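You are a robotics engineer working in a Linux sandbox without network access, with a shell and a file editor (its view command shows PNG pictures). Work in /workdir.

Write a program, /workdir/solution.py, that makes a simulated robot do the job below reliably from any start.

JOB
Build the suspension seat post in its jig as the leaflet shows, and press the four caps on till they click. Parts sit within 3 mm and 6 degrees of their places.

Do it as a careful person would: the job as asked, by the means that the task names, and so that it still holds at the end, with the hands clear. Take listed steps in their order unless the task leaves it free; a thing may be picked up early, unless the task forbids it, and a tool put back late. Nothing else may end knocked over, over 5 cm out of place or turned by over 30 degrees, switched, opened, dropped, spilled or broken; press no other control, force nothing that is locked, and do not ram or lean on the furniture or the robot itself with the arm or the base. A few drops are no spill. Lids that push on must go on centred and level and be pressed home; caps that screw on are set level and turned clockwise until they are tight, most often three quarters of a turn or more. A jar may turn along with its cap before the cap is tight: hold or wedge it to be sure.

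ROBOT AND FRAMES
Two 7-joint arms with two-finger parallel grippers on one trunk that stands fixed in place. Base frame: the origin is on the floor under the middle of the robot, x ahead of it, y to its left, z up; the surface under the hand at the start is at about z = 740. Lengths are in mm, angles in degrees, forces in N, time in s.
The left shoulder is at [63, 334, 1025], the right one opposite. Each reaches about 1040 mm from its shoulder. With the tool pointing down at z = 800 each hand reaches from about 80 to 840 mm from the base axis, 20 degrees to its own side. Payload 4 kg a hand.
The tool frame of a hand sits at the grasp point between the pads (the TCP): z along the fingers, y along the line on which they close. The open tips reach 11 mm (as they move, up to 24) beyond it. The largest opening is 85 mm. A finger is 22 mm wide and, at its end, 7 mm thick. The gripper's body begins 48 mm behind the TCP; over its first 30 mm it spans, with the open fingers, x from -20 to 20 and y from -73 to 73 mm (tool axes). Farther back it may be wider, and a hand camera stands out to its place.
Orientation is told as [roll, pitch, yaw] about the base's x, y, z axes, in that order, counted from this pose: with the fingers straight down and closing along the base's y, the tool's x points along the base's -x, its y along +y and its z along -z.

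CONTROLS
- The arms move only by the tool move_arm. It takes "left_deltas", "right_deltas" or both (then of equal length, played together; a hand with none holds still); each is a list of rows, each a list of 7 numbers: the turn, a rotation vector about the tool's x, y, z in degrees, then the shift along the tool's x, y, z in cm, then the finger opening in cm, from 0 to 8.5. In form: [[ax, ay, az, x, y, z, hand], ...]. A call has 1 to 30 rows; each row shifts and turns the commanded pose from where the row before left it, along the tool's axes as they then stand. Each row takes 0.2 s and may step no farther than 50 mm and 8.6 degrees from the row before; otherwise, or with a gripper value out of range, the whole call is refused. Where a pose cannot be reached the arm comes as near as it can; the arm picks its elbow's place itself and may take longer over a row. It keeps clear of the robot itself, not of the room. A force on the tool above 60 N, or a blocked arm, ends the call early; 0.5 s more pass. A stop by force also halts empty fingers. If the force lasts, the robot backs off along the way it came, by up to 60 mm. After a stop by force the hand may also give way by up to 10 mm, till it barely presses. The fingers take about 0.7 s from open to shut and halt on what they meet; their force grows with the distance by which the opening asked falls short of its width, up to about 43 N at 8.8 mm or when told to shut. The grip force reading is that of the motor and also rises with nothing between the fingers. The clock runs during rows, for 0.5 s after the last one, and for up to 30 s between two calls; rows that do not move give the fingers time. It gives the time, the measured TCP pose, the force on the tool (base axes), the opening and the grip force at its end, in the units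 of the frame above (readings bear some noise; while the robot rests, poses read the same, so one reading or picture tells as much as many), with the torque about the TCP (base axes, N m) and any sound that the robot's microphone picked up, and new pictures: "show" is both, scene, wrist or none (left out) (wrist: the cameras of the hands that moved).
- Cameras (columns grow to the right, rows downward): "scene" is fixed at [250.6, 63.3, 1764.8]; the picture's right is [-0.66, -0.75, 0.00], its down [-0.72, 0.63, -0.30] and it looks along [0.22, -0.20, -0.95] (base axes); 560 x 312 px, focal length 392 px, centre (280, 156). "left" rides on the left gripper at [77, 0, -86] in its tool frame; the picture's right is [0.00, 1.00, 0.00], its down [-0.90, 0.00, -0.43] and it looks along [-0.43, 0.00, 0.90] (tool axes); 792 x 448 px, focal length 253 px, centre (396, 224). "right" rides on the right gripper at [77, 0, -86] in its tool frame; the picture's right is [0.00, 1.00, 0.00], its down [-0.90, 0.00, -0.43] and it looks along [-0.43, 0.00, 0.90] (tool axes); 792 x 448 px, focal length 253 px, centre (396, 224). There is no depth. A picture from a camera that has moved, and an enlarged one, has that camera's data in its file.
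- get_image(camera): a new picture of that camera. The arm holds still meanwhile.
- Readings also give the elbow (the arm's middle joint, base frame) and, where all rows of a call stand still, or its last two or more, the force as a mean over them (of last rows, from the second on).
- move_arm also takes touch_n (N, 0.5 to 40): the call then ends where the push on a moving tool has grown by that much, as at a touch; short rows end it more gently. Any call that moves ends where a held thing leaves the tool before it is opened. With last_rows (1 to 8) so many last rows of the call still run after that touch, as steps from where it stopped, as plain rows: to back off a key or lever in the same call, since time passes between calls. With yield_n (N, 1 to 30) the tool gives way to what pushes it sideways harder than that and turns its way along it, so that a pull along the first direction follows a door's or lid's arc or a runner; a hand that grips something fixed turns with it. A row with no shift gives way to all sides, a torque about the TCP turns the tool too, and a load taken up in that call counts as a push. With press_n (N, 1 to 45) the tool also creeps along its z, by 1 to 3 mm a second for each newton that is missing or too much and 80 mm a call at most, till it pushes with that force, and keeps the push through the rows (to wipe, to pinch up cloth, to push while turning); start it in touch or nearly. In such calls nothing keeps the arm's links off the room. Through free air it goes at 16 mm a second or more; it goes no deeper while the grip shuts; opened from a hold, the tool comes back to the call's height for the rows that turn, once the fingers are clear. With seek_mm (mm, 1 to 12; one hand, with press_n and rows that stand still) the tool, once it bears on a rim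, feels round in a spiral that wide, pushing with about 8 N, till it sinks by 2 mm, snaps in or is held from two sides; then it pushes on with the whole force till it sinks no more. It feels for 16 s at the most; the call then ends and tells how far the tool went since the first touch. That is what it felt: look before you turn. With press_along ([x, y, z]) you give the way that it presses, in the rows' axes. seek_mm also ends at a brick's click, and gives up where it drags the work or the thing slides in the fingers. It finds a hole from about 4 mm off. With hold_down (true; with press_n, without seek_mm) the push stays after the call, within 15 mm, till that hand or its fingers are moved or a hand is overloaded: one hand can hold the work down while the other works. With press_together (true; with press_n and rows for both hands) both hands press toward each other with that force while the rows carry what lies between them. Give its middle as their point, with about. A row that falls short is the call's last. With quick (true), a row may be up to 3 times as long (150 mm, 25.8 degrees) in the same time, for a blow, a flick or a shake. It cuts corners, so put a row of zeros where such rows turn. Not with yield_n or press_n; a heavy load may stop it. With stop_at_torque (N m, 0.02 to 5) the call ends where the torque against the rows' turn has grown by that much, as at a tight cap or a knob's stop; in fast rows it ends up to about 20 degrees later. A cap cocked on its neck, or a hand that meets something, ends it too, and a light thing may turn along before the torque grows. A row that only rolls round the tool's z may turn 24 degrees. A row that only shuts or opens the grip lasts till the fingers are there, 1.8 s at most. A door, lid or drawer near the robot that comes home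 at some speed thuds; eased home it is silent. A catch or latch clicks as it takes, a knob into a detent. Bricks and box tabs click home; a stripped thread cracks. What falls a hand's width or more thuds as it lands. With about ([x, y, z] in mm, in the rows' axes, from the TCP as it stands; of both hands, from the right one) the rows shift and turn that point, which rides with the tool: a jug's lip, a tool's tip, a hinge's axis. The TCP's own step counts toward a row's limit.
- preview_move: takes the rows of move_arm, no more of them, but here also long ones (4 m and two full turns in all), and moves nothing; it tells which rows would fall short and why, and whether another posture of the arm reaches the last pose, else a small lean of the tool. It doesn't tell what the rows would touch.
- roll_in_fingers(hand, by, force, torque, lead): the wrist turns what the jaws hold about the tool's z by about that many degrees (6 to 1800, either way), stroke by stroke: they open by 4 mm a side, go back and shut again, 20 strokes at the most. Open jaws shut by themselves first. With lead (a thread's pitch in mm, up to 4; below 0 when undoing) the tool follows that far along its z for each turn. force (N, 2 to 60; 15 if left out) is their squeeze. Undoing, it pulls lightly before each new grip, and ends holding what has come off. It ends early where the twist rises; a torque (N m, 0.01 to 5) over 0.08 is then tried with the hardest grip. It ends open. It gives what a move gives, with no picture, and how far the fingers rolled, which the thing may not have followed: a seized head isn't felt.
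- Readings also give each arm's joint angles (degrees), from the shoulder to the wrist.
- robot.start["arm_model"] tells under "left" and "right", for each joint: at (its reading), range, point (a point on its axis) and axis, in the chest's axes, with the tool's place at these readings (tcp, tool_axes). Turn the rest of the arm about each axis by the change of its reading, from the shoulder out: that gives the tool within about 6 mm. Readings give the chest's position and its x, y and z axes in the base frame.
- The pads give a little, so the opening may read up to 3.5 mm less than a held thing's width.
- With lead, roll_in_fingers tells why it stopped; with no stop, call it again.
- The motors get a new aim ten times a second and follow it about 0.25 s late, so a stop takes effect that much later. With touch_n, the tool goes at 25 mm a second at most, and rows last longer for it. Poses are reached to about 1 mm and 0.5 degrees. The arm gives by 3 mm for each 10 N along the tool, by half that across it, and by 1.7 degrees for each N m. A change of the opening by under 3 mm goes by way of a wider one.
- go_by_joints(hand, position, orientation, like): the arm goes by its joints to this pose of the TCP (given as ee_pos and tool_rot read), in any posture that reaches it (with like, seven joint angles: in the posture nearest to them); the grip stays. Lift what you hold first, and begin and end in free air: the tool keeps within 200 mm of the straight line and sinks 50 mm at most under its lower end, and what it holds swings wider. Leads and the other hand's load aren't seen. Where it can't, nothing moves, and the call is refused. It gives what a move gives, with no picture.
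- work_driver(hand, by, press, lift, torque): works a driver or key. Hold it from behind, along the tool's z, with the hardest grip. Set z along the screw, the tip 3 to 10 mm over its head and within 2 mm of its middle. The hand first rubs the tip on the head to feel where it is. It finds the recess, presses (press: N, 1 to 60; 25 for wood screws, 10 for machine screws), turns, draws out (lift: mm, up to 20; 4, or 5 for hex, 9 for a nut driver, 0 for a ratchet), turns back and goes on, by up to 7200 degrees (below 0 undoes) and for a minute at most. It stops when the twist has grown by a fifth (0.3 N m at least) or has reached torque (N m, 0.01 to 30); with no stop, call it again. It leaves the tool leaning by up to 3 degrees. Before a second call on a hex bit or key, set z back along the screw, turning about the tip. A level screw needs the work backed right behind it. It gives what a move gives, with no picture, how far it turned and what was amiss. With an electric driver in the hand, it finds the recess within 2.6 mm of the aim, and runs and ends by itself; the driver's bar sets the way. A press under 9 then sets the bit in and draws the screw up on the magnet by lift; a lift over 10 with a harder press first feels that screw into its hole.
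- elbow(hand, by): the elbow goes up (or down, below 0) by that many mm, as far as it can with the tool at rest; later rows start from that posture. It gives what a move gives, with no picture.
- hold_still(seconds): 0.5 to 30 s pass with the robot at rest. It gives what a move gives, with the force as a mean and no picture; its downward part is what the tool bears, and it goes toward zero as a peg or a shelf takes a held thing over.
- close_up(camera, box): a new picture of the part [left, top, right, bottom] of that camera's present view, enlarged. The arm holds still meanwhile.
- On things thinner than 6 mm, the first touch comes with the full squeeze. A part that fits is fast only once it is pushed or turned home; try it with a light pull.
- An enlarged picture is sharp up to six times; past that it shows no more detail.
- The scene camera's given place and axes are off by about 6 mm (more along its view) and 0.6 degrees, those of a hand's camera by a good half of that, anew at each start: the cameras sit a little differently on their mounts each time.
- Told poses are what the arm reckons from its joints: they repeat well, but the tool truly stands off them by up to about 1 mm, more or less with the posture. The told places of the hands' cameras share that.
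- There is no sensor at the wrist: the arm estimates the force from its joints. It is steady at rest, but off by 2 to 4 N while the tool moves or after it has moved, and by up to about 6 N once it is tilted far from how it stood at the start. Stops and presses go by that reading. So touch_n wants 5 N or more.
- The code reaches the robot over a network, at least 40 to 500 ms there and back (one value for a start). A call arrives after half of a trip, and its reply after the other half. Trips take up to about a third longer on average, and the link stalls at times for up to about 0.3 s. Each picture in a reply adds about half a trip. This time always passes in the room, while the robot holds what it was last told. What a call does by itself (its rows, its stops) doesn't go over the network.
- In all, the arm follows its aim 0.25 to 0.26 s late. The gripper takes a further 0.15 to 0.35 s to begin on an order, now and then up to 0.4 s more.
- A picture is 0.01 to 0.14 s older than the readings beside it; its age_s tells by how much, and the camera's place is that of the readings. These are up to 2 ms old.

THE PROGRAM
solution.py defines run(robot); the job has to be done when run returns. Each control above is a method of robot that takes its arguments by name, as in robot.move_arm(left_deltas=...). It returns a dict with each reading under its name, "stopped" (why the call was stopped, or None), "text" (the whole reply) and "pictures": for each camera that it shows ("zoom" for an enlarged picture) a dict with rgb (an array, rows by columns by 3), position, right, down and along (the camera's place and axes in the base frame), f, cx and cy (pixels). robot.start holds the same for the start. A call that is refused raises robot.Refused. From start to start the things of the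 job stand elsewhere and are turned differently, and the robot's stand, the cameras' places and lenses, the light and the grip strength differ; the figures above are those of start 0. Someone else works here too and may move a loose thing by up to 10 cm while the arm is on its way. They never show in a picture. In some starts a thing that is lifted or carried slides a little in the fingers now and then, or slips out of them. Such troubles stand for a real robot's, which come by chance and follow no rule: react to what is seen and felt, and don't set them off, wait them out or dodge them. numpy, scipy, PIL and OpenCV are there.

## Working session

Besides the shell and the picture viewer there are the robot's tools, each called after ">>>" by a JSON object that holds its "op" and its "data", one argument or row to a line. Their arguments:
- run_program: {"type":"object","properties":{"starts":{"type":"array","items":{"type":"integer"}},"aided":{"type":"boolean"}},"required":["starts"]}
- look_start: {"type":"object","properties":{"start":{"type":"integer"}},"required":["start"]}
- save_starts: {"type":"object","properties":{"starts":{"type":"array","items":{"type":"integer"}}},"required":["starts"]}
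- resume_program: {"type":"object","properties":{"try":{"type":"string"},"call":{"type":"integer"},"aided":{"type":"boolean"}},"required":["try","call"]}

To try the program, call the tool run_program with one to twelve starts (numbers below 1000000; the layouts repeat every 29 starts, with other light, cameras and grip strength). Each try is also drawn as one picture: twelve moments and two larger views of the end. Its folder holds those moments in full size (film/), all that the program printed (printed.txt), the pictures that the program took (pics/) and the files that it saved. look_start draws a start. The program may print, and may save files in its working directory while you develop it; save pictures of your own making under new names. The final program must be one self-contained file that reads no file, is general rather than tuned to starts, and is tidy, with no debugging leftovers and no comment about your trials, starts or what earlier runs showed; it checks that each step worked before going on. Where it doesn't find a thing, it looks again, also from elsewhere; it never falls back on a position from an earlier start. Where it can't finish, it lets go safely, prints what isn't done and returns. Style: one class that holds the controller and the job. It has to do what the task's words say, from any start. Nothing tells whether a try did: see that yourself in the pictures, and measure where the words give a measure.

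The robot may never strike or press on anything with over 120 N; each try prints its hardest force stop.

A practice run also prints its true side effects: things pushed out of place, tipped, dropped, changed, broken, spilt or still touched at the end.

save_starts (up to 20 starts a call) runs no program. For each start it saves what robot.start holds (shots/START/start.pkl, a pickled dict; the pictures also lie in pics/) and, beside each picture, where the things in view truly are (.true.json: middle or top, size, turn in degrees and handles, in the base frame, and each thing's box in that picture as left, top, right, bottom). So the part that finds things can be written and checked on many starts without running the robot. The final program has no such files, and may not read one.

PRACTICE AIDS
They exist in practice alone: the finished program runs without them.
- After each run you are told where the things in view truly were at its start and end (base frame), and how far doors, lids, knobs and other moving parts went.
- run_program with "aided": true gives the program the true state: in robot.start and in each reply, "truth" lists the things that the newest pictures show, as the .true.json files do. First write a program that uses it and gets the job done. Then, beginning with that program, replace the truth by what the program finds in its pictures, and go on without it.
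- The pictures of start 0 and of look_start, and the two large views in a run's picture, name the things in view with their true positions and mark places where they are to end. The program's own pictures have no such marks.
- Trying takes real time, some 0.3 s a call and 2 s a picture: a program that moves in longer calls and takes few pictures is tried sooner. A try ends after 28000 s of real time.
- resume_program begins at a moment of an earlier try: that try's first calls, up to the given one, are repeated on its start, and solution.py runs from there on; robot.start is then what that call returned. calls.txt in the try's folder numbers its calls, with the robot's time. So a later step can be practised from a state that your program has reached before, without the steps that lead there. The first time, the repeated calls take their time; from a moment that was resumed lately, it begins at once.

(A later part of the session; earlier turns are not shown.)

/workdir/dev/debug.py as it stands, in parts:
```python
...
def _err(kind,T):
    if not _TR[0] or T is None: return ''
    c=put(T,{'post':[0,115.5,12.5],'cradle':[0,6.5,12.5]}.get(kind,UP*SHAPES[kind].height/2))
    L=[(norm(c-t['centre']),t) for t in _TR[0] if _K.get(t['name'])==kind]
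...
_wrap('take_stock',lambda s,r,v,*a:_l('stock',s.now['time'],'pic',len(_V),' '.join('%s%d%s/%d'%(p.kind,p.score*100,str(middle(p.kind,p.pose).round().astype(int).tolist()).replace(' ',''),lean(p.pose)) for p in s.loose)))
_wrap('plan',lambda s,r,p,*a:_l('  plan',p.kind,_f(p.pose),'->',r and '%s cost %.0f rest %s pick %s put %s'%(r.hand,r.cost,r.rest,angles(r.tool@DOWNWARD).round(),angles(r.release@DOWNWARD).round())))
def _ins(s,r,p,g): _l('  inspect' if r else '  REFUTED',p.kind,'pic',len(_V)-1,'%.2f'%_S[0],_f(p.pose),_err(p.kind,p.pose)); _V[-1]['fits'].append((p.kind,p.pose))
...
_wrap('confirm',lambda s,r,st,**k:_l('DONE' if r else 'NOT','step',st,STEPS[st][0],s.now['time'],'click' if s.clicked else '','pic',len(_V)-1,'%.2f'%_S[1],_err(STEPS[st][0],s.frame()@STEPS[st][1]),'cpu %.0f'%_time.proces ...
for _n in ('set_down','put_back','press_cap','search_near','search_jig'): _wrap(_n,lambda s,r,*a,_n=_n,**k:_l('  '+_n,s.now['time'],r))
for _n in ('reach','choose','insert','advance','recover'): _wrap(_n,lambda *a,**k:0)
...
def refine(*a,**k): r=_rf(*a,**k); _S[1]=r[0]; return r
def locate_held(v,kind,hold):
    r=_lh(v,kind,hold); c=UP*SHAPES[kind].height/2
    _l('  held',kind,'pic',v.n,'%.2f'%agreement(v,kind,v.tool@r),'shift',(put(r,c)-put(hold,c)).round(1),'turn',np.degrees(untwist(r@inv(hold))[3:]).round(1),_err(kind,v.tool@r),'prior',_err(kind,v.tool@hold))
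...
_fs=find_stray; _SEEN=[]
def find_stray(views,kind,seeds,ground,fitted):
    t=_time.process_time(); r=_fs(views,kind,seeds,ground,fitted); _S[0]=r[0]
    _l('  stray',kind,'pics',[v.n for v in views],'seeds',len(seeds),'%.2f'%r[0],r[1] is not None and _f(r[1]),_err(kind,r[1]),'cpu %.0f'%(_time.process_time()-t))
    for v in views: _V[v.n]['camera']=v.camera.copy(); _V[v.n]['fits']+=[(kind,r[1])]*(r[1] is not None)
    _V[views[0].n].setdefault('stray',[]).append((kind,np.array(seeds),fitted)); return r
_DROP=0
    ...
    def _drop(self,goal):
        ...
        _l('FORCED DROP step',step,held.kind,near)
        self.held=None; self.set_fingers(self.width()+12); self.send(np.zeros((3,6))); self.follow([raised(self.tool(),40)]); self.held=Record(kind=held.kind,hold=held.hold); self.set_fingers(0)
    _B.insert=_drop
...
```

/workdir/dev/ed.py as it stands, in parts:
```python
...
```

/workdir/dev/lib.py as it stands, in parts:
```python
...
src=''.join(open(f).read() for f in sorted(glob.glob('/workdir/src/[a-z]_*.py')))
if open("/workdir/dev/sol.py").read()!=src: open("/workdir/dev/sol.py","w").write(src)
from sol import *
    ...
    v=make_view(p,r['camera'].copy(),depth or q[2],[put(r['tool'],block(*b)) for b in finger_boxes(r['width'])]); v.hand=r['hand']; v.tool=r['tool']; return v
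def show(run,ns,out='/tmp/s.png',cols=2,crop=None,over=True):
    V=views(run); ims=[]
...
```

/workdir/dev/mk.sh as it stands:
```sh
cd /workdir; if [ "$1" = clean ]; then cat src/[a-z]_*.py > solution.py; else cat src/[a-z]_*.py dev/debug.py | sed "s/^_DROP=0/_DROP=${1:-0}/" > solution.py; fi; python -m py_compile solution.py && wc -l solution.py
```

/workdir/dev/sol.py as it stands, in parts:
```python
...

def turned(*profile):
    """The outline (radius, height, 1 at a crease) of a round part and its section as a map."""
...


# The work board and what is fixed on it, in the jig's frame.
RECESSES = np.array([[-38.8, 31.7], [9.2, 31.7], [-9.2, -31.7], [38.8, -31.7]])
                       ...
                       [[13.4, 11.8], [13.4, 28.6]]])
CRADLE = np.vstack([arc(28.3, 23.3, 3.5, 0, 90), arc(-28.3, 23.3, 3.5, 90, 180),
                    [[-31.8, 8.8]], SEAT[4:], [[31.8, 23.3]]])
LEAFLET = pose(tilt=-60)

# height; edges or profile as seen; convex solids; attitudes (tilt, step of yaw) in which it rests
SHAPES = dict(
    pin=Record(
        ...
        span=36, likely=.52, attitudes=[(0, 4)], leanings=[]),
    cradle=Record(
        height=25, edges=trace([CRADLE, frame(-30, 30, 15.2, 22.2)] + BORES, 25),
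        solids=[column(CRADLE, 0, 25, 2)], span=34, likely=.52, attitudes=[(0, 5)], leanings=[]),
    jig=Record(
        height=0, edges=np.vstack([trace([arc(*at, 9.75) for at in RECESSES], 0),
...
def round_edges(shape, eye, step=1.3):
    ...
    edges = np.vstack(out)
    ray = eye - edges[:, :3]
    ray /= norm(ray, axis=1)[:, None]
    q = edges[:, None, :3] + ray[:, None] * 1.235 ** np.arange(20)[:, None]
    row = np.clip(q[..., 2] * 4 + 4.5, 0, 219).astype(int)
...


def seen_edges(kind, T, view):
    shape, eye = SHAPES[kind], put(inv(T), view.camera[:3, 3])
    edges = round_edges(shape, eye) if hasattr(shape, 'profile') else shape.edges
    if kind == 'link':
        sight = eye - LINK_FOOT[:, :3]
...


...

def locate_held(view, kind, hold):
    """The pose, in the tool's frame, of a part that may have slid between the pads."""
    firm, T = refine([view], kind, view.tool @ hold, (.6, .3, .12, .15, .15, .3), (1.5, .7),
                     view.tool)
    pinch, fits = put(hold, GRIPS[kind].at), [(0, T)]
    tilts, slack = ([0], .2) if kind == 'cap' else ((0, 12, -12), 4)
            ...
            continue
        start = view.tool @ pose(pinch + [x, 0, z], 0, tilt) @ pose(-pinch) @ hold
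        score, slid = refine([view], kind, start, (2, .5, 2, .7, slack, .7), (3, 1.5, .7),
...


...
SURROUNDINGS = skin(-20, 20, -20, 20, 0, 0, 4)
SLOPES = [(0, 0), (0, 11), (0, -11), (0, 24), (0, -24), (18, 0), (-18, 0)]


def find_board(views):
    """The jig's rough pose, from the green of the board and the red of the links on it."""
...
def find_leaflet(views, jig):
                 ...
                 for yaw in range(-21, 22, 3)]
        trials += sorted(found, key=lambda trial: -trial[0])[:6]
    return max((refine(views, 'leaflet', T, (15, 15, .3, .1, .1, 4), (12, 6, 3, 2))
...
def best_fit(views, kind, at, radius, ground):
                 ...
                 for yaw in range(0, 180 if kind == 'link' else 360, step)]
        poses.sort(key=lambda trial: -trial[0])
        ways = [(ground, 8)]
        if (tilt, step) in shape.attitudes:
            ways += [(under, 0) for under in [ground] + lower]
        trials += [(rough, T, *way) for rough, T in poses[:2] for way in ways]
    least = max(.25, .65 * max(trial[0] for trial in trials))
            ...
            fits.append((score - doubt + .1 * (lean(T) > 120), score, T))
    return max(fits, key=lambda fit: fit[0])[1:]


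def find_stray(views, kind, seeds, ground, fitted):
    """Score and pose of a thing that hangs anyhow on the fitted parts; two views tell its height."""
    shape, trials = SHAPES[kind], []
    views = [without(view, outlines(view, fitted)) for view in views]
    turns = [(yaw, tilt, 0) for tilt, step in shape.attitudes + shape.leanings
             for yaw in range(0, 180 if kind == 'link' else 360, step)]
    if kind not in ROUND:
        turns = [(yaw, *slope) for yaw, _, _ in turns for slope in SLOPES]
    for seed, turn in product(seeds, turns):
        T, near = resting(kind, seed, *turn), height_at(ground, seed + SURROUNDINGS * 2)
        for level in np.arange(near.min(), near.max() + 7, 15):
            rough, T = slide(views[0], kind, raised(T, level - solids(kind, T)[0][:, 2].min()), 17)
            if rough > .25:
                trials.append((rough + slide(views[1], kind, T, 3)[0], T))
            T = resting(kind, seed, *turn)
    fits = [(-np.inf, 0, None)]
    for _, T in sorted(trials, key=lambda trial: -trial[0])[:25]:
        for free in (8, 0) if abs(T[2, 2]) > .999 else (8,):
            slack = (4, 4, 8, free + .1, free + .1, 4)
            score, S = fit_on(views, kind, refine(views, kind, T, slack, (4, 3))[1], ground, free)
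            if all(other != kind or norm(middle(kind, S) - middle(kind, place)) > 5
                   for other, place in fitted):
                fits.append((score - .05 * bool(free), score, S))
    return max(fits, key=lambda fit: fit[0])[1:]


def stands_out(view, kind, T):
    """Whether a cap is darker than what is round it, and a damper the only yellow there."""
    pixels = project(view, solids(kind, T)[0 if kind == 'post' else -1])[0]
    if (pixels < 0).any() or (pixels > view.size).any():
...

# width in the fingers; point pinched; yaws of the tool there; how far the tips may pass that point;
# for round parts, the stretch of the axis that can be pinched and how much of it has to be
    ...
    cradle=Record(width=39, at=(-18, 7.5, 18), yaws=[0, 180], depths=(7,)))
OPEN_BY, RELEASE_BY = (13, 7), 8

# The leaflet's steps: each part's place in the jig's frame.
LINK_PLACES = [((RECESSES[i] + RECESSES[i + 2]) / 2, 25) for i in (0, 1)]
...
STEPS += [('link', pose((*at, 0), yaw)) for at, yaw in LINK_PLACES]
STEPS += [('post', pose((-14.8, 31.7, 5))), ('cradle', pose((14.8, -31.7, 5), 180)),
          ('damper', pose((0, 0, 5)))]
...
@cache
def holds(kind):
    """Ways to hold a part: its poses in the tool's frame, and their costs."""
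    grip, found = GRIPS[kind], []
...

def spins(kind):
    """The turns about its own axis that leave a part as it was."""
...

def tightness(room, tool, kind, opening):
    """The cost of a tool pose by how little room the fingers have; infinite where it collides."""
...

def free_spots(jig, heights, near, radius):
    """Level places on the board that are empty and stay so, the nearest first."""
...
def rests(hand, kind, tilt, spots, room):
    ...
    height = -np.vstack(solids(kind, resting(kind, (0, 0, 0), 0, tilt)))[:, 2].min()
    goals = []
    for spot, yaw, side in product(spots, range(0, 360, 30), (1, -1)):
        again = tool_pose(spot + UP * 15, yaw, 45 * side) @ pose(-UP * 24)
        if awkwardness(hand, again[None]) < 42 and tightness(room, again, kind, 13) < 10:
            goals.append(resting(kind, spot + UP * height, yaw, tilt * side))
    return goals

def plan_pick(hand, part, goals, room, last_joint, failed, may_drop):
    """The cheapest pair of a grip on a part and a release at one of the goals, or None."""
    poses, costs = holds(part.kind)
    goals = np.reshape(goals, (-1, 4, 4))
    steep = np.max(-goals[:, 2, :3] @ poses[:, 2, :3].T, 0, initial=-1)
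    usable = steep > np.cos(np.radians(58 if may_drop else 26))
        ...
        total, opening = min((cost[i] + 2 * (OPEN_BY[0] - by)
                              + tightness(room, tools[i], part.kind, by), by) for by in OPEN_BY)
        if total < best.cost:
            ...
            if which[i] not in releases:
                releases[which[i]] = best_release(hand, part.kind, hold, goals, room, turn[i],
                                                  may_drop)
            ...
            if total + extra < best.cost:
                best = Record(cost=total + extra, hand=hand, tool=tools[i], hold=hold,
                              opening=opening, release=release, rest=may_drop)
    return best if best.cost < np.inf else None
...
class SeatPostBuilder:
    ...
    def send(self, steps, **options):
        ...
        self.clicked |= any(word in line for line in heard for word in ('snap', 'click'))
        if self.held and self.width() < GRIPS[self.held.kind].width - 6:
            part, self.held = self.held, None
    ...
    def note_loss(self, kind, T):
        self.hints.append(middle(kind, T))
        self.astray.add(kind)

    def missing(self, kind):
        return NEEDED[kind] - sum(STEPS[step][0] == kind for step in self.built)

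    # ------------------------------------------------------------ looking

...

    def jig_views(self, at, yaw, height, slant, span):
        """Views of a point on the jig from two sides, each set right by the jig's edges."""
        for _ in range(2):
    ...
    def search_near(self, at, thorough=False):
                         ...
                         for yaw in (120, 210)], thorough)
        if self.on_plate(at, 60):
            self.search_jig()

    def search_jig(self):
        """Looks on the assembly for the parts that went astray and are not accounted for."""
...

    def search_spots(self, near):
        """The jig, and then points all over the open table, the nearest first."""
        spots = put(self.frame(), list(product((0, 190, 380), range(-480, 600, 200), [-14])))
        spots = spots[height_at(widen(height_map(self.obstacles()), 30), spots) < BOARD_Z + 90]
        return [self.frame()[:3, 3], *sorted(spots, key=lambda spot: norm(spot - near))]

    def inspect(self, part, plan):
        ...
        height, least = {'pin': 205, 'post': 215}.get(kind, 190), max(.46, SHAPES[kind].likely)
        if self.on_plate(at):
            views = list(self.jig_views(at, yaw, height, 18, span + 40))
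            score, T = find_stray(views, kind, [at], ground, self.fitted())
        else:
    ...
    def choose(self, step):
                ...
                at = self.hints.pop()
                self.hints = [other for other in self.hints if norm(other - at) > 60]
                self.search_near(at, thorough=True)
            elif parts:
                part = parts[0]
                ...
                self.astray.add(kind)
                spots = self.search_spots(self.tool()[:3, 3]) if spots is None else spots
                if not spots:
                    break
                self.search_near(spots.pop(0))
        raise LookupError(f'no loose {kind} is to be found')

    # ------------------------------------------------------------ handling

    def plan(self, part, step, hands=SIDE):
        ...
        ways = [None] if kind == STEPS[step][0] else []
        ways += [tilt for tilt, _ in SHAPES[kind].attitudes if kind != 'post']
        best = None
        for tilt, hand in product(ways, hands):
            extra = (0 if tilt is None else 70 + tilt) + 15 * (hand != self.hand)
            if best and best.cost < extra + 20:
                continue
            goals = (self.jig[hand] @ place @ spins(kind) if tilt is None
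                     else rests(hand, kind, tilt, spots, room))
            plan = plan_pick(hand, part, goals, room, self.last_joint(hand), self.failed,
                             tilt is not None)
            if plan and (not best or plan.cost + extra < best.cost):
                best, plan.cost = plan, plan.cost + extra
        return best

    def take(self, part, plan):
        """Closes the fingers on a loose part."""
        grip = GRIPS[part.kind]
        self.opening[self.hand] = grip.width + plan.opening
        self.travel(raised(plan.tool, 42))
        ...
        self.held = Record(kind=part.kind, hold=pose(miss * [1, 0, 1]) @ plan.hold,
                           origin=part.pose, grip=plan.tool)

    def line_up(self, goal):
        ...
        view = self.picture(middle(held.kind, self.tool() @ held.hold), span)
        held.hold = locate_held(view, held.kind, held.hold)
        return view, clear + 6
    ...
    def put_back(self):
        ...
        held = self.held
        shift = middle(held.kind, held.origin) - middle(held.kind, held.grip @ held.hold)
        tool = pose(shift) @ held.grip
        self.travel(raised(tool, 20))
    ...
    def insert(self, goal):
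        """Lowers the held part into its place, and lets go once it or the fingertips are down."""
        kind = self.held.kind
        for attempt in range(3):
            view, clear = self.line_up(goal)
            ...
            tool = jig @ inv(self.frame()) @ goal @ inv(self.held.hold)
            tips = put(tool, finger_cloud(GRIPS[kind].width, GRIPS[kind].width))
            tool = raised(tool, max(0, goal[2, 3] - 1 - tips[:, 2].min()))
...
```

```bash
cd /workdir; cat > /tmp/e4.py <<'EOF'
import sys; sys.path.insert(0,'/workdir/dev')
from ed import *
G,V,S,M,J=['src/%s.py'%n for n in ('a_geometry','b_vision','c_search','d_motion','e_job')]
cut(G,"CRADLE = np.vstack(","LEAFLET = ",'''CRADLE = np.vstack([arc(28.3, 23.3, 3.5, 0, 90), arc(-28.3, 23.3, 3.5, 90, 180),
                    [[-31.8, 8.8]], SEAT[4:], [[31.8, 23.3]]]) @ [[0, 1], [-1, 0]]
CRADLE_RIM, CRADLE_BORES = trace([CRADLE], 0), trace([arc(0, y, 5.65) for y in (-24, 24)], 0)
CRADLE_SLOT = trace([frame(-22.2, -15.2, -30, 30)], 25)
CRADLE_BOLT = carry(pose((-31.7, 0, 12.5), tilt=90), trace([arc(0, 0, 5.4)], 0))
''')
cut(G,"    cradle=Record(","    jig=Record(",'''    cradle=Record(
        height=25, solids=[column(CRADLE, 0, 25, 2), column(arc(-27, 0, 5), 7, 18)],
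        span=34, likely=.52, attitudes=[(0, 5)], leanings=[]),
''')
cut(G,"def seen_edges(","    if kind == 'link':",'''def cradle_edges(eye, walls):
    """The cradle's edges that show from a point in its own frame, with its walls' or without."""
    out = []
    facing = walls & (np.cross(eye - CRADLE_RIM[:, :3], CRADLE_RIM[:, 3:])[:, 2] > 0)
    for z, shows in (0, eye[2] < 0), (25, eye[2] > 25):
        face = [CRADLE_RIM, CRADLE_BORES] if shows else [CRADLE_RIM[facing]]
        out.append(np.vstack(face) + [0, 0, z, 0, 0, 0])
    if walls:
        way = np.diff(CRADLE, axis=0)
        facing = (way[:, ::-1] * [1, -1] * (eye[:2] - CRADLE[:-1])).sum(1) > 0
        heading = np.degrees(np.arctan2(way[:, 1], way[:, 0]))
        sharp = abs(wrap(heading - np.roll(heading, 1))) > 30
        corners = CRADLE[:-1][(facing ^ np.roll(facing, 1)) | facing & sharp]
        out += [[[x, y, z, 0, 0, 1] for x, y in corners for z in np.arange(1, 25, 1.5)]]
        out += [CRADLE_BOLT] * bool(eye[0] < -32)
    return np.vstack(out + [CRADLE_SLOT] * bool(eye[2] > 25))


def seen_edges(kind, T, view):
    shape, eye = SHAPES[kind], put(inv(T), view.camera[:3, 3])
    if kind == 'cradle':
        edges = cradle_edges(eye, abs(T[2, 2]) < .8)
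    else:
        edges = round_edges(shape, eye) if kind in ROUND else shape.edges
''')
sub(S,"SLOPES = [(0, 0), (0, 11), (0, -11), (0, 24), (0, -24), (18, 0), (-18, 0)]\n",
'''SLOPES = [(0, roll) for roll in (0, 12, -12, 25, -25, 38, -38)] + [(20, 0), (-20, 0)]
TUMBLES = [(tilt, roll) for tilt, step in ((0, 30), (30, 36), (-30, 36), (65, 90), (-65, 90),
                                           (90, 360), (-90, 360)) for roll in range(0, 360, step)]
''')
cut(S,"def find_stray(","def stands_out(",'''def find_stray(views, kind, seeds, ground, fitted):
    """Score and pose of a thing that may have fallen anyhow; two views tell its height."""
    shape, trials = SHAPES[kind], []
    views = [without(view, outlines(view, fitted)) for view in views]
    turns = [(yaw, tilt, 0) for tilt, step in shape.attitudes + shape.leanings
             for yaw in range(0, 180 if kind == 'link' else 360, step)]
    if kind not in ROUND:
        slopes = TUMBLES if kind == 'cradle' else SLOPES
        turns = [(yaw, *slope) for yaw in range(0, 180 if kind == 'link' else 360, 6)
                 for slope in slopes]
    for seed, turn in product(seeds, turns):
        start, near = resting(kind, seed, *turn), height_at(ground, seed + SURROUNDINGS * 1.7)
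        bottom = solids(kind, start)[0][:, 2].min()
        for level in np.arange(near.min(), near.max() + 3, 15):
            rough, T = slide(views[0], kind, raised(start, level - bottom), 17)
            if rough > .22:
                trials.append((rough + slide(views[1], kind, T, 3)[0], T))
    trials = [(*refine(views, kind, T, (4, 4, 8, free + .1, free + .1, 4), (5, 3, 2)), free)
              for _, T in best_of(trials, 150) for free in ((8, 0) if lean(T) < 1 else (8,))]
    fits = [(-np.inf, 0, None)]
    for _, T, free in best_of(trials, 25):
        score, T = fit_on(views, kind, T, ground, free)
        if all(other != kind or norm(middle(kind, T) - middle(kind, place)) > 5
               for other, place in fitted):
            fits.append((score - .05 * bool(free), score, T))
    return best_of(fits, 1)[0][1:]


''')
sub(S,"def find_board(views):",'''def best_of(trials, count):
    return sorted(trials, key=lambda trial: -trial[0])[:count]


def find_board(views):''')
sub(S,"trials += sorted(found, key=lambda trial: -trial[0])[:6]","trials += best_of(found, 6)")
sub(S,"        poses.sort(key=lambda trial: -trial[0])\n","")
sub(S,"for rough, T in poses[:2] for way in ways]","for rough, T in best_of(poses, 2) for way in ways]")
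sub(S,"    return max(fits, key=lambda fit: fit[0])[1:]","    return best_of(fits, 1)[0][1:]")
sub(M,"('cradle', pose((14.8, -31.7, 5), 180))","('cradle', pose((14.8, -31.7, 5), 90))")
sub('dev/debug.py',"'cradle':[0,6.5,12.5]","'cradle':[-6.5,0,12.5]")
EOF
python /tmp/e4.py; cat > dev/t1.py <<'EOF'
# re-run stray searches of saved runs: t1.py RUN:PIC ...
from lib import *
ims=[]
for a in sys.argv[1:]:
    run,n=a.split(':'); n=int(n); V=views(run); r=V[n]; vs=[vw(V[n]),vw(V[n+1])]; J=r['jig'][r['hand']]
    fit=[(STEPS[s][0],J@STEPS[s][1]) for s in r['built']]
    g=widen(height_map([put(J,b) for b in SLABS+FIXTURES+FENCES]+[b for p in fit for b in solids(*p)]),-2)
    for kind,sd,_ in r['stray']:
        t=time.time(); s,T=find_stray(vs,kind,sd,g,fit)
        tr=[(t_['centre'],t_['tilt']) for t_ in r['truth'] if KIND.get(t_['name'])==kind]
        print(a,kind,'%.2f'%s,T is not None and (middle(kind,T),lean(T).round(),min(tr,key=lambda x:norm(x[0]-middle(kind,T)))),'%.0f s'%(time.time()-t),flush=True)
        if T is not None: ims.append(np.hstack([draw(v,kind,T) for v in vs]))
cv2.imwrite('/tmp/s.png',np.vstack(ims)[...,::-1])
EOF
cd dev; python t1.py 015_start3:106 015_start6:60
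```

```text
Traceback (most recent call last):
  File "/workdir/dev/t1.py", line 9, in <module>
    t=time.time(); s,T=find_stray(vs,kind,sd,g,fit)
                       ~~~~~~~~~~^^^^^^^^^^^^^^^^^^
  File "/workdir/dev/sol.py", line 696, in find_stray
    rough, T = slide(views[0], kind, raised(start, level - bottom), 17)
               ~~~~~^^^^^^^^^^^^^^^^^^^^^^^^^^^^^^^^^^^^^^^^^^^^^^^^^^^
  File "/workdir/dev/sol.py", line 476, in slide
    edges = seen_edges(kind, T, view)
  File "/workdir/dev/sol.py", line 275, in seen_edges
    edges = cradle_edges(eye, abs(T[2, 2]) < .8)
  File "/workdir/dev/sol.py", line 269, in cradle_edges
    return np.vstack(out + [CRADLE_SLOT] * bool(eye[2] > 25))
           ~~~~~~~~~^^^^^^^^^^^^^^^^^^^^^^^^^^^^^^^^^^^^^^^^^
ValueError: all the input array dimensions except for the concatenation axis must match exactly, but along dimension 1, the array at index 0 has size 6 and the array at index 2 has size 0
```

View /tmp/s.png

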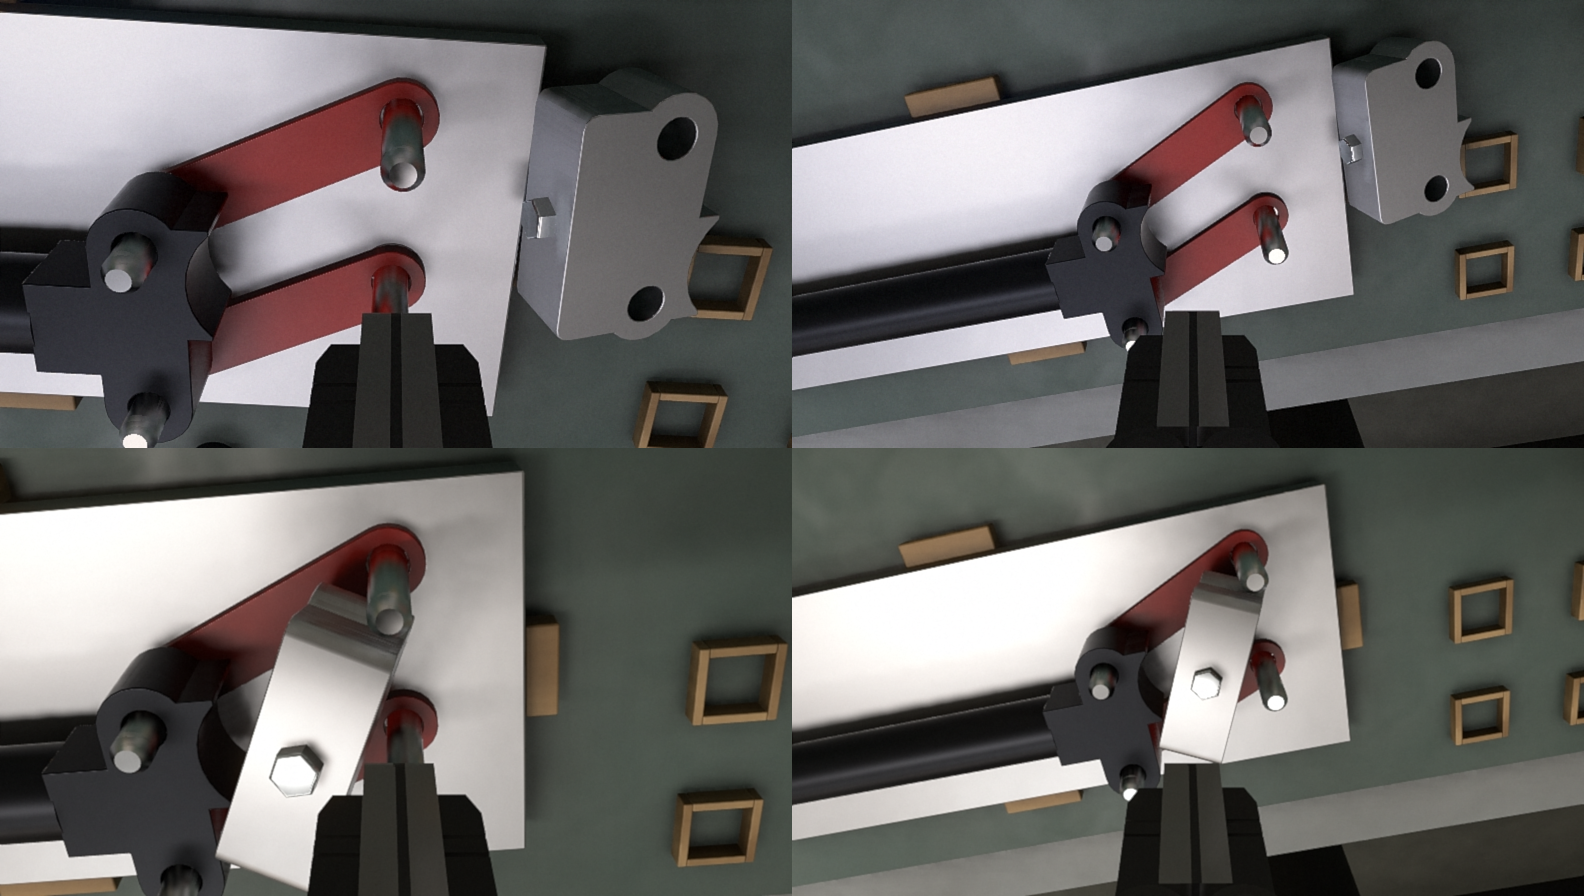

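```bash
cd /workdir; python - <<'EOF'
import sys; sys.path.insert(0,'/workdir/dev')
from ed import *
G='src/a_geometry.py'
sub(G,"        out += [[[x, y, z, 0, 0, 1] for x, y in corners for z in np.arange(1, 25, 1.5)]]\n","        out += [CRADLE_UPRIGHT + [x, y, 0, 0, 0, 0] for x, y in corners]\n")
sub(G,"CRADLE_SLOT = trace([frame(-22.2, -15.2, -30, 30)], 25)\n","CRADLE_SLOT = trace([frame(-22.2, -15.2, -30, 30)], 25)\nCRADLE_UPRIGHT = np.array([[0, 0, z, 0, 0, 1] for z in np.arange(1, 25, 1.5)])\n")
EOF
cd dev; (python t1.py 015_start3:106; cp /tmp/s.png /tmp/a.png) & (sleep 3; python t1.py 015_start6:60; cp /tmp/s.png /tmp/b.png) ; wait; python -c "
import cv2,numpy as np
cv2.imwrite('/tmp/s.png',np.vstack([cv2.imread('/tmp/a.png'),cv2.imread('/tmp/b.png')]))"
```

```text
015_start6:60 cradle 0.53 (array([432.67,  16.44, 788.03]), np.float64(100.0), ([434.0, 17.0, 795.0], 100)) 330 s
015_start3:106 cradle 0.60 (array([448.83, -68.9 , 769.74]), np.float64(162.0), ([448.0, -63.0, 772.0], 163)) 334 s
```

View /tmp/s.png

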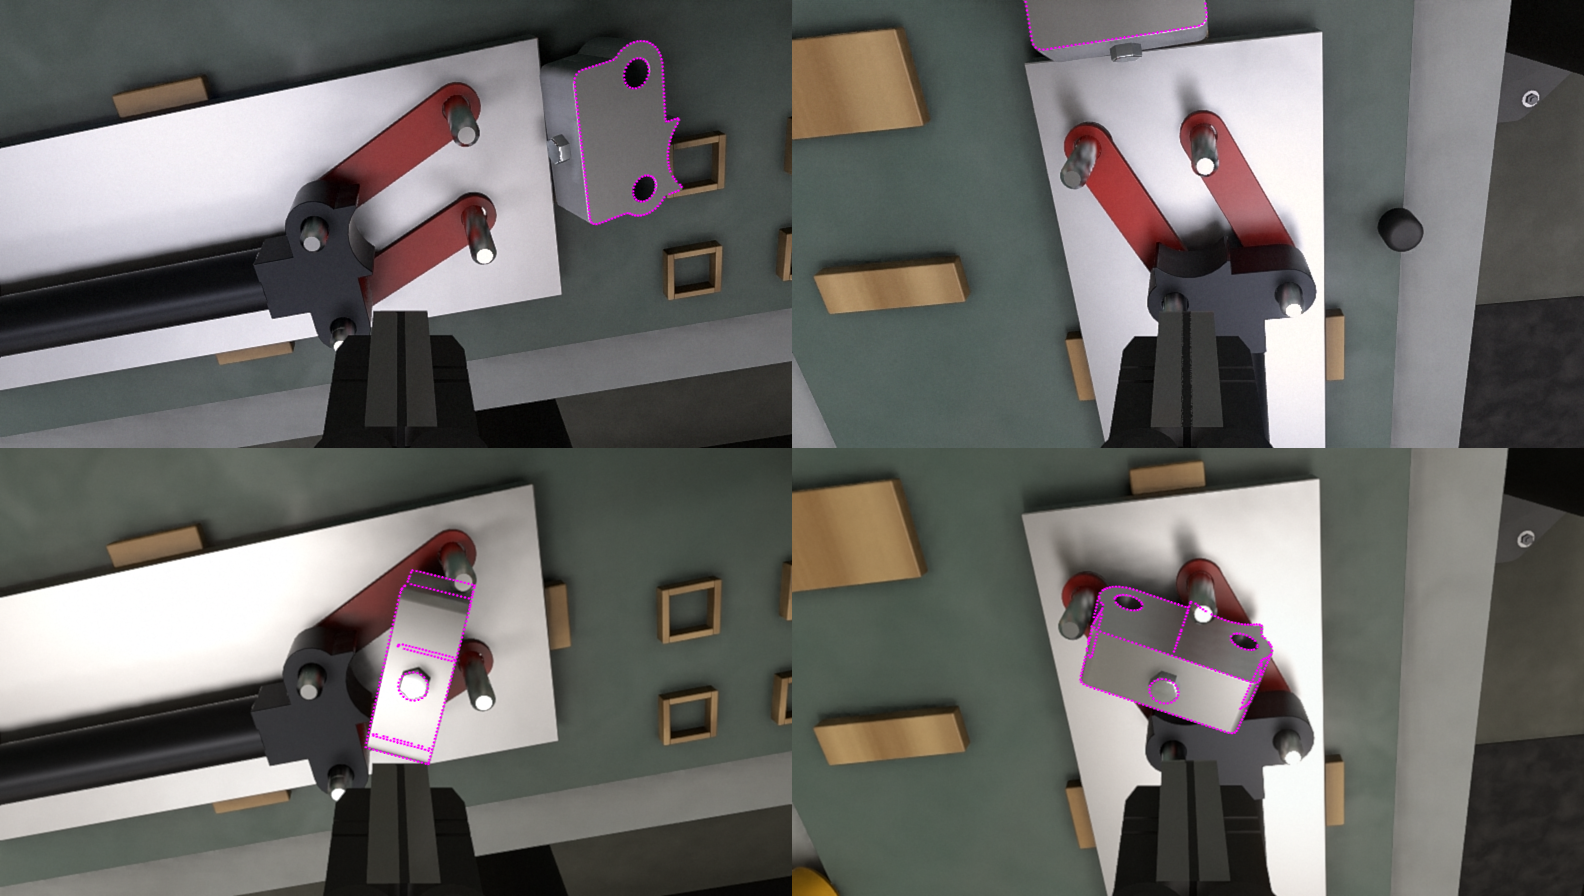

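```bash
cd /workdir; cat > /tmp/e5.py <<'EOF'
import sys; sys.path.insert(0,'/workdir/dev')
from ed import *
G,V,S,M,J=['src/%s.py'%n for n in ('a_geometry','b_vision','c_search','d_motion','e_job')]
# hidden lines
cut(G,"def turned(","# The work board",'''def section(outline):
    """A map of what lies well within an outline."""
    inside = cv2.fillPoly(np.zeros((440, 440), np.uint8), [np.int32(outline * 4 + 220)], 1)
    return cv2.erode(inside, np.ones((3, 3)))


def within(inside, x, y):
    column, row = np.clip(np.array([x, y]) * 4 + 220.5, 0, 439).astype(int)
    return inside[row, column] > 0


def sight_lines(edges, eye):
    """Points (x, y, z) on the ways from edge samples to the eye."""
    ray = eye - edges[:, :3]
    ray /= norm(ray, axis=1)[:, None]
    return edges.T[:3, :, None] + ray.T[:, :, None] * 1.235 ** np.arange(20)


def turned(*profile):
    """The outline (radius, height, 1 at a crease) of a round part and its section."""
    profile = np.array(profile, float)
    half = profile[:, :2]
    return dict(profile=profile, section=section(np.vstack([half, half[::-1] * [-1, 1]])))


''')
cut(G,"    ray = eye - edges[:, :3]\n    ray /= norm(ray, axis=1)[:, None]\n    q = ","def cradle_edges(",'''    x, y, z = sight_lines(edges, eye)
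    return edges[~within(shape.section, np.hypot(x, y), z).any(1)]


''')
cut(G,"def cradle_edges(","def seen_edges(",'''def cradle_edges(eye, walls):
    """The cradle's edges that show from a point in its own frame, with its walls' or without."""
    face = np.vstack([CRADLE_RIM, CRADLE_BORES])
    out = [face] if eye[2] < 0 else [face + [0, 0, 25, 0, 0, 0], CRADLE_SLOT] * bool(eye[2] > 25)
    if not walls and out:
        return np.vstack(out)
    out += [CRADLE_RIM + [0, 0, z, 0, 0, 0] for z in [0] * bool(eye[2] >= 0) + [25] * bool(eye[2] <= 25)]
    way = np.diff(CRADLE, axis=0)
    facing = (way[:, ::-1] * [1, -1] * (eye[:2] - CRADLE[:-1])).sum(1) > 0
    heading = np.degrees(np.arctan2(way[:, 1], way[:, 0]))
    sharp = abs(wrap(heading - np.roll(heading, 1))) > 30
    corners = CRADLE[:-1][(facing ^ np.roll(facing, 1)) | facing & sharp]
    edges = np.vstack(out + [CRADLE_BOLT] + [CRADLE_UPRIGHT + [*at, 0, 0, 0, 0] for at in corners])
    x, y, z = sight_lines(edges, eye)
    return edges[~(within(SHAPES['cradle'].section, x, y) & (z > 0) & (z < 25)).any(1)]


''')
sub(G,"        span=34, likely=.52, attitudes=[(0, 5)], leanings=[]),","        section=section(CRADLE), span=34, likely=.52, attitudes=[(0, 5)], leanings=[]),")
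cut(S,"def find_stray(","    trials = [(*refine(",'''def find_stray(views, kind, at, ground, fitted):
    """Score and pose of a thing that may have fallen anyhow near a point, from two views."""
    shape, trials = SHAPES[kind], []
    views = [without(view, outlines(view, fitted)) for view in views]
    turns = [(yaw, tilt, 0) for tilt, step in shape.attitudes + shape.leanings
             for yaw in range(0, 360, step)]
    if kind not in ROUND:
        turns = [(yaw, *slope) for yaw in range(0, 180 if kind == 'link' else 360, 6)
                 for slope in (TUMBLES if kind == 'cradle' else SLOPES)]
    near = height_at(ground, at + SURROUNDINGS * 1.7)
    for turn, level in product(turns, np.arange(near.min(), near.max() + 3, 15)):
        T = resting(kind, at, *turn)
        rough, T = slide(views[0], kind, raised(T, level - solids(kind, T)[0][:, 2].min()), 17)
        if rough > .22:
            trials.append((rough + slide(views[1], kind, T, 3)[0], T))
''')
sub(S,"best_of(trials, 150)","best_of(trials, 40)")
sub(S,"best_of(trials, 25)","best_of(trials, 8)")
sub(J,'''        if self.on_plate(at, 60):
            self.search_jig()
''','')
cut(J,"    def search_jig(self):","    def search_spots(",'''    def search_fallen(self, at):
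        """Looks round a point for a missing part that hangs on the jig, or a tumbled cradle."""
        at, views = np.r_[at[:2], JIG_Z + 15], []
        shifts = sorted(product(range(-60, 61, 30), range(-60, 61, 30), [0]), key=norm)
        for kind, spot in product(self.astray, at + shifts):
            missing = sum(part.score > .6 for part in self.parts(kind)) < self.missing(kind)
            if missing and (kind == 'cradle' or self.on_plate(spot, 15)):
                yaw = angles(self.tool() @ DOWNWARD)[0]
                views = views or list(self.two_views(at, yaw, 240, 13, 370))
                score, T = find_stray(views, kind, spot, self.ground(), self.fitted())
                if score > .45:
                    self.loose = merge(self.loose, [Record(kind=kind, pose=T, score=score)])

''')
sub(J,'''        """The jig, and then points all over the open table, the nearest first."""''','''        """Points all over the open table, the nearest first."""''')
sub(J,'''        return [self.frame()[:3, 3], *sorted(spots, key=lambda spot: norm(spot - near))]''','''        return sorted(spots, key=lambda spot: norm(spot - near))''')
sub(J,'''norm(other - at) > 60]
                self.search_near(at, thorough=True)
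''','''norm((other - at)[:2]) > 35]
                self.search_near(at, thorough=True)
                self.search_fallen(at)
''')
sub(J,'''                self.astray.add(kind)
                spots = self.search_spots(self.tool()[:3, 3]) if spots is None else spots
                if not spots:
                    break
                self.search_near(spots.pop(0))
''','''                spots = self.search_spots(self.tool()[:3, 3]) if spots is None else spots
                if not spots:
                    break
                self.search_near(spots.pop(0))
                if not spots:
                    self.note_loss(kind, self.frame())
''')
s=open('/workdir/'+J).read().replace('jig_views','two_views'); open('/workdir/'+J,'w').write(s)
sub(J,'"""Views of a point on the jig from two sides, each set right by the jig\'s edges."""','"""Views of a point from two sides, each set right by what it shows of the jig."""')
sub(J,'''        if self.on_plate(at):
            views = list(self.two_views(at, yaw, height, 18, span + 40))
            score, T = find_stray(views, kind, [at], ground, self.fitted())''','''        if self.on_plate(at) or kind == 'cradle' and kind in self.astray:
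            views = list(self.two_views(at, yaw, height, 18, span + 40))
            score, T = find_stray(views, kind, at, ground, self.fitted())''')

# several grips for one kind
cut(M,"# width in the fingers;","OPEN_BY, RELEASE_BY",'''def pinch(width, at, yaws, depths, pitches=(0,), offsets=(0,), roll=0, axis=None):
    """A family of grips round a point of a part.

    depths tell how far the tips may pass that point, and offsets how far the pads may be beside
    it. A round part's axis tells which stretch of it can be pinched and how much of it has to be.
    """
    ways = product(yaws, pitches, offsets, depths)
    grip, tip = Record(width=width, at=at, holds=[], costs=[]), finger_reach(width)
    for yaw, pitch, offset, depth in ways:
        hold = inv(pose(at, roll=roll) @ tool_pose(0 * UP, yaw, pitch)
                   @ pose((offset, 0, depth - tip)))
        cost = 1.5 * abs(offset) + 2 * (depths[0] - depth)
        if axis:
            x, _, z = put(hold, np.outer(np.arange(*axis[:2], .25), UP)).T
            pinched = np.sum((abs(x) < 10.5) & (z < tip - .5)) / 4
            x, _, z = put(hold, SHAPES['pin'].solids[0]).T
            if pinched < axis[2] or width < 18 and np.any((abs(x) < 13) & (z < tip + 2)):
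                continue
            cost += 50 * max(0, 1 - pinched / axis[2] / 1.8)
        grip.holds.append(hold)
        grip.costs.append(cost)
    return grip


ANY_PITCH, OFFSETS = range(-180, 180, 6), (0, 2.5, -2.5, 5, -5, 8, -8)
# The first grip of each part is the one with which it is fitted; the others turn it over.
GRIPS = dict(
    pin=[pinch(10, (0, 0, 32), [0], (7, 4, 1, -2), ANY_PITCH, OFFSETS, axis=(10, 47, 7))],
    cap=[pinch(18, (0, 0, 6.3), [0], (3.6, 2, .5, -1), ANY_PITCH, OFFSETS, axis=(.5, 10.8, 4))],
    damper=[pinch(38, (0, 0, 12.2), [0], (4, 0, -4), ANY_PITCH, OFFSETS, axis=(3, 22, 8))],
    link=[pinch(20, (0, 0, 2.5), [90, -90], (1.7, .5), offsets=OFFSETS)],
    post=[pinch(27.2, (0, 85, 12.5), [90], [8])],
    cradle=[pinch(39, (-7.5, -18, 18), [90, -90], (7, 2), (0, 20, -20, 40, -40)),
            pinch(71.6, (0, 0, 12.5), [0, 180], (4, 0, -3), ANY_PITCH),
            pinch(25, (-10, 0, 12.5), [0, 180], (8, 0, -6), ANY_PITCH, (0, 8, -8), roll=90)])
''')
cut(M,"@cache\ndef holds(kind):","def spins(","")
cut(M,"def tightness(","def free_spots(",'''def tightness(room, tool, width, opening):
    """The cost of a tool pose by how little room the fingers have; infinite where it collides."""
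    cloud = finger_cloud(width, width + opening)
    if shortfall(room.hand, tool, HAND_SKIN) < 0:
        for heights, cost in zip(room.fingers[::-1], (0, 5, 20, 60)):
            if shortfall(heights, tool, cloud) < -.3:
                return cost
    return np.inf


def best_release(hand, width, hold, goals, room, come_from, may_drop):
    """Cost and tool pose of the best way to leave a held part at one of some poses."""
    tools = goals @ inv(hold)
    cost = awkwardness(hand, tools) + .04 * abs(joints(hand, tools)[0][6] - come_from)
    best = np.inf, None
    for i in np.argsort(cost)[:40]:
        if cost[i] >= best[0]:
            break
        drop = 0
        if may_drop:
            cloud = finger_cloud(width, width + RELEASE_BY)
            drop = max(0, shortfall(room.fingers[0], tools[i], cloud) + 1)
        tool = raised(tools[i], drop)
        total = cost[i] + 8 * drop + tightness(room, tool, width, RELEASE_BY)
        if total < best[0] and drop < 6:
            best = total, tool
    return best


''')
sub(M,'''    goals = []
    for spot, yaw, side in''','''    goals, width = [], max(grip.width for grip in GRIPS[kind])
    for spot, yaw, side in''')
sub(M,"tightness(room, again, kind, 13) < 10:\n            goals.append(resting(kind, spot + UP * height, yaw, tilt * side))","tightness(room, again, width, 13) < 10:\n            goals.append(resting(kind, spot + UP * height, yaw + 90 - 90 * side, tilt))")
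sub(M,'''def plan_pick(hand, part, goals, room, last_joint, failed, may_drop):
    """The cheapest pair of a grip on a part and a release at one of the goals, or None."""
    poses, costs = holds(part.kind)
    goals = np.reshape(goals, (-1, 4, 4))
''','''def plan_pick(hand, part, grip, goals, room, last_joint, failed, may_drop):
    """The cheapest pair of a grip on a part and a release at one of the goals, or None."""
    poses, costs, goals = np.array(grip.holds), np.array(grip.costs), np.reshape(goals, (-1, 4, 4))
''')
sub(M,"tightness(room, tools[i], part.kind, by), by)","tightness(room, tools[i], grip.width, by), by)")
sub(M,"best_release(hand, part.kind, hold,","best_release(hand, grip.width, hold,")
sub(M,'''hand=hand, tool=tools[i], hold=hold,
                              opening=opening,''','''hand=hand, grip=grip, tool=tools[i], hold=hold,
                              opening=opening,''')
sub(M,"# The leaflet's steps:","# The tilts with which a part may be left on the board between two grips.\nRESTING_TILTS = dict(pin=(0, 96), cap=(0, 90, 180), damper=(0, 90), link=[0], post=[], cradle=(0, 90))\n\n# The leaflet's steps:")
sub(V,"def locate_held(view, kind, hold):\n    \"\"\"The pose, in the tool's frame, of a part that may have slid between the pads.\"\"\"\n","def locate_held(view, kind, hold, grip):\n    \"\"\"The pose, in the tool's frame, of a part that may have slid between the pads.\"\"\"\n")
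sub(V,"    pinch, fits = put(hold, GRIPS[kind].at), [(0, T)]","    pivot, fits = put(hold, grip.at), [(0, T)]")
sub(V,"pose(pinch + [x, 0, z], 0, tilt) @ pose(-pinch)","pose(pivot + [x, 0, z], 0, tilt) @ pose(-pivot)")
sub(J,"GRIPS[self.held.kind].width - 6","self.held.grip.width - 6")
cut(J,"        ways += [tilt for tilt, _ in","        return best\n",'''        best = None
        for tilt, hand in product([*ways, *RESTING_TILTS[kind]], hands):
            extra = (0 if tilt is None else 70 + tilt) + 15 * (hand != self.hand)
            if best and best.cost < extra + 20:
                continue
            goals = (self.jig[hand] @ place @ spins(kind) if tilt is None
                     else rests(hand, kind, tilt, spots, room))
            for grip in GRIPS[kind][:1 if tilt is None else None]:
                plan = plan_pick(hand, part, grip, goals, room, self.last_joint(hand),
                                 self.failed, tilt is not None)
                if plan and (not best or plan.cost + extra < best.cost):
                    best, plan.cost = plan, plan.cost + extra
''')
sub(J,"        grip = GRIPS[part.kind]\n","        grip = plan.grip\n")
sub(J,"origin=part.pose, grip=plan.tool)","grip=grip, origin=part.pose, taken=plan.tool)")
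sub(J,"locate_held(view, held.kind, held.hold)","locate_held(view, held.kind, held.hold, held.grip)")
sub(J,"held.grip @ held.hold)\n        tool = pose(shift) @ held.grip","held.taken @ held.hold)\n        tool = pose(shift) @ held.taken")
sub(J,"        kind = self.held.kind\n        for attempt","        kind, width = self.held.kind, self.held.grip.width\n        for attempt")
sub(J,"finger_cloud(GRIPS[kind].width, GRIPS[kind].width)","finger_cloud(width, width)")
D='dev/debug.py'
sub(D,"def locate_held(v,kind,hold):\n    r=_lh(v,kind,hold)","def locate_held(v,kind,hold,g):\n    r=_lh(v,kind,hold,g)")
sub(D,"Record(kind=held.kind,hold=held.hold)","held")
sub(D,"'search_jig'","'search_fallen'")
sub(D,"    _l('  stray',kind,'pics',[v.n for v in views],'seeds',len(seeds),","    if r[0]>.38: _l('  stray',kind,'pics',[v.n for v in views],")
sub(D,"(kind,np.array(seeds),fitted)","(kind,np.array(seeds),r[0])")
sub(D,"    for v in views: _V[v.n]['camera']=v.camera.copy(); _V[v.n]['fits']+=[(kind,r[1])]*(r[1] is not None)","    for v in views: _V[v.n]['camera']=v.camera.copy(); _V[v.n]['fits']+=[(kind,r[1])]*int(r[0]>.45)")
sub(D,"r and '%s cost %.0f rest %s pick %s put %s'%(r.hand,","r and '%s w%.0f cost %.0f rest %s pick %s put %s'%(r.hand,r.grip.width,")
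EOF
python /tmp/e5.py; grep -n "GRIPS" src/*.py | cut -c1-140; cd dev; cat > t2.py <<'EOF'
from lib import *
ims=[]
for run,n,at in (('015_start3',106,(455,-60,780)),('015_start6',60,(440,5,780))):
    V=views(run); r=V[n]; vs=[vw(V[n]),vw(V[n+1])]; J=r['jig'][r['hand']]
    fit=[(STEPS[s][0],J@STEPS[s][1]) for s in r['built']]
    fixed=[put(J,b) for b in SLABS+FIXTURES+FENCES]+[b for p in fit for b in solids(*p)]
    g=widen(height_map(fixed),-2)
    t=time.time(); s,T=find_stray(vs,'cradle',np.array(at),g,fit); print(s,middle('cradle',T),angles(T),time.time()-t)
    ims.append(np.hstack([draw(v,'cradle',T) for v in vs]))
    B=SeatPostBuilder.__new__(SeatPostBuilder); B.jig=r['jig']; B.hand='left'; B.built=r['built']; B.clutter=[]; B.loose=[]; B.leaflet=None; B.failed=[]; B.last_joint=lambda h:0
    p=Record(kind='cradle',pose=T,score=1)
    for k in range(4):
        t=time.time(); pl=B.plan(p,7)
        if not pl: print('none'); break
        print(pl.hand,pl.grip.width,round(pl.cost),pl.rest,angles(pl.tool@DOWNWARD),angles(pl.release@DOWNWARD),angles(pl.release@pl.hold),'%.1f s'%(time.time()-t))
        if not pl.rest: break
        p.pose=pl.release@pl.hold
cv2.imwrite('/tmp/s.png',np.vstack(ims)[...,::-1])
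for a in ((0,90),(0,-90),(90,0),(-90,0),(180,0),(0,80),(0,-80),(90,15)):
  for yaw in (0,100):
    p.pose=resting('cradle',put(J,[100,-10,0]),yaw,*a); p.pose=raised(p.pose,752-np.vstack(solids('cradle',p.pose))[:,2].min()); out=[]
    for k in range(5):
        pl=B.plan(p,7)
        if not pl: out.append('none'); break
        out.append((pl.grip.width,round(pl.cost),round(lean(pl.release@pl.hold))))
        if not pl.rest: break
        p.pose=pl.release@pl.hold
    print(a,yaw,out)
EOF
python t2.py
```

```text
src/d_motion.py:108:GRIPS = dict(
src/d_motion.py:218:    goals, width = [], max(grip.width for grip in GRIPS[kind])
src/e_job.py:393:            for grip in GRIPS[kind][:1 if tilt is None else None]:
0.6035884195350326 [448.83 -68.9  769.74] [ -87.51   18.22 -179.98] 11.023735523223877
left 71.6 205 True [-87.53 -17.78   0.02] [-120.   54.    0.] [ 50.49  90.   180.  ] 0.6 s
left 71.6 120 True [-120.  -48.    0.] [-120.   42.   -0.] [60. -0.  0.] 0.3 s
left 39 7 False [150.  -0.  -0.] [-179.77   -0.     -0.  ] [90.23 -0.    0.  ] 0.2 s
0.6642163528900109 [432.64  16.46 787.99] [-143.19   77.99  150.48] 20.650903463363647
left 25 269 True [154.67 -11.78  10.66] [180.  -6.   0.] [ 82.58  90.   -15.89] 1.4 s
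left 71.6 119 True [-90. -54.   0.] [180.  36.  -0.] [-0.  0. -0.] 0.3 s
left 39 9 False [90.  0.  0.] [179.98   0.     0.  ] [89.98  0.   -0.  ] 0.2 s
(0, 90) 0 [(25, 219, 90), (71.6, 119, 0), (39, 26, 0)]
(0, 90) 100 [(25, 226, 90), (71.6, 135, 0), (39, 14, 0)]
(0, -90) 0 [(39, 119, 0), (39, 26, 0)]
(0, -90) 100 [(39, 119, 0), (39, 28, 0)]
(90, 0) 0 [(71.6, 161, 90), (71.6, 121, 0), (39, 7, 0)]
(90, 0) 100 [(25, 162, 90), (71.6, 120, 0), (39, 7, 0)]
(-90, 0) 0 [(71.6, 135, 0), (39, 35, 0)]
(-90, 0) 100 [(71.6, 166, 0), (39, 9, 0)]
(180, 0) 0 ['none']
(180, 0) 100 ['none']
(0, 80) 0 [(39, 210, 0), (39, 7, 0)]
(0, 80) 100 [(25, 231, 90), (71.6, 119, 0), (39, 26, 0)]
(0, -80) 0 [(39, 114, 0), (39, 26, 0)]
(0, -80) 100 [(39, 114, 0), (39, 28, 0)]
(90, 15) 0 [(71.6, 161, 0), (39, 14, 0)]
(90, 15) 100 [(25, 161, 90), (71.6, 119, 0), (39, 26, 0)]
```

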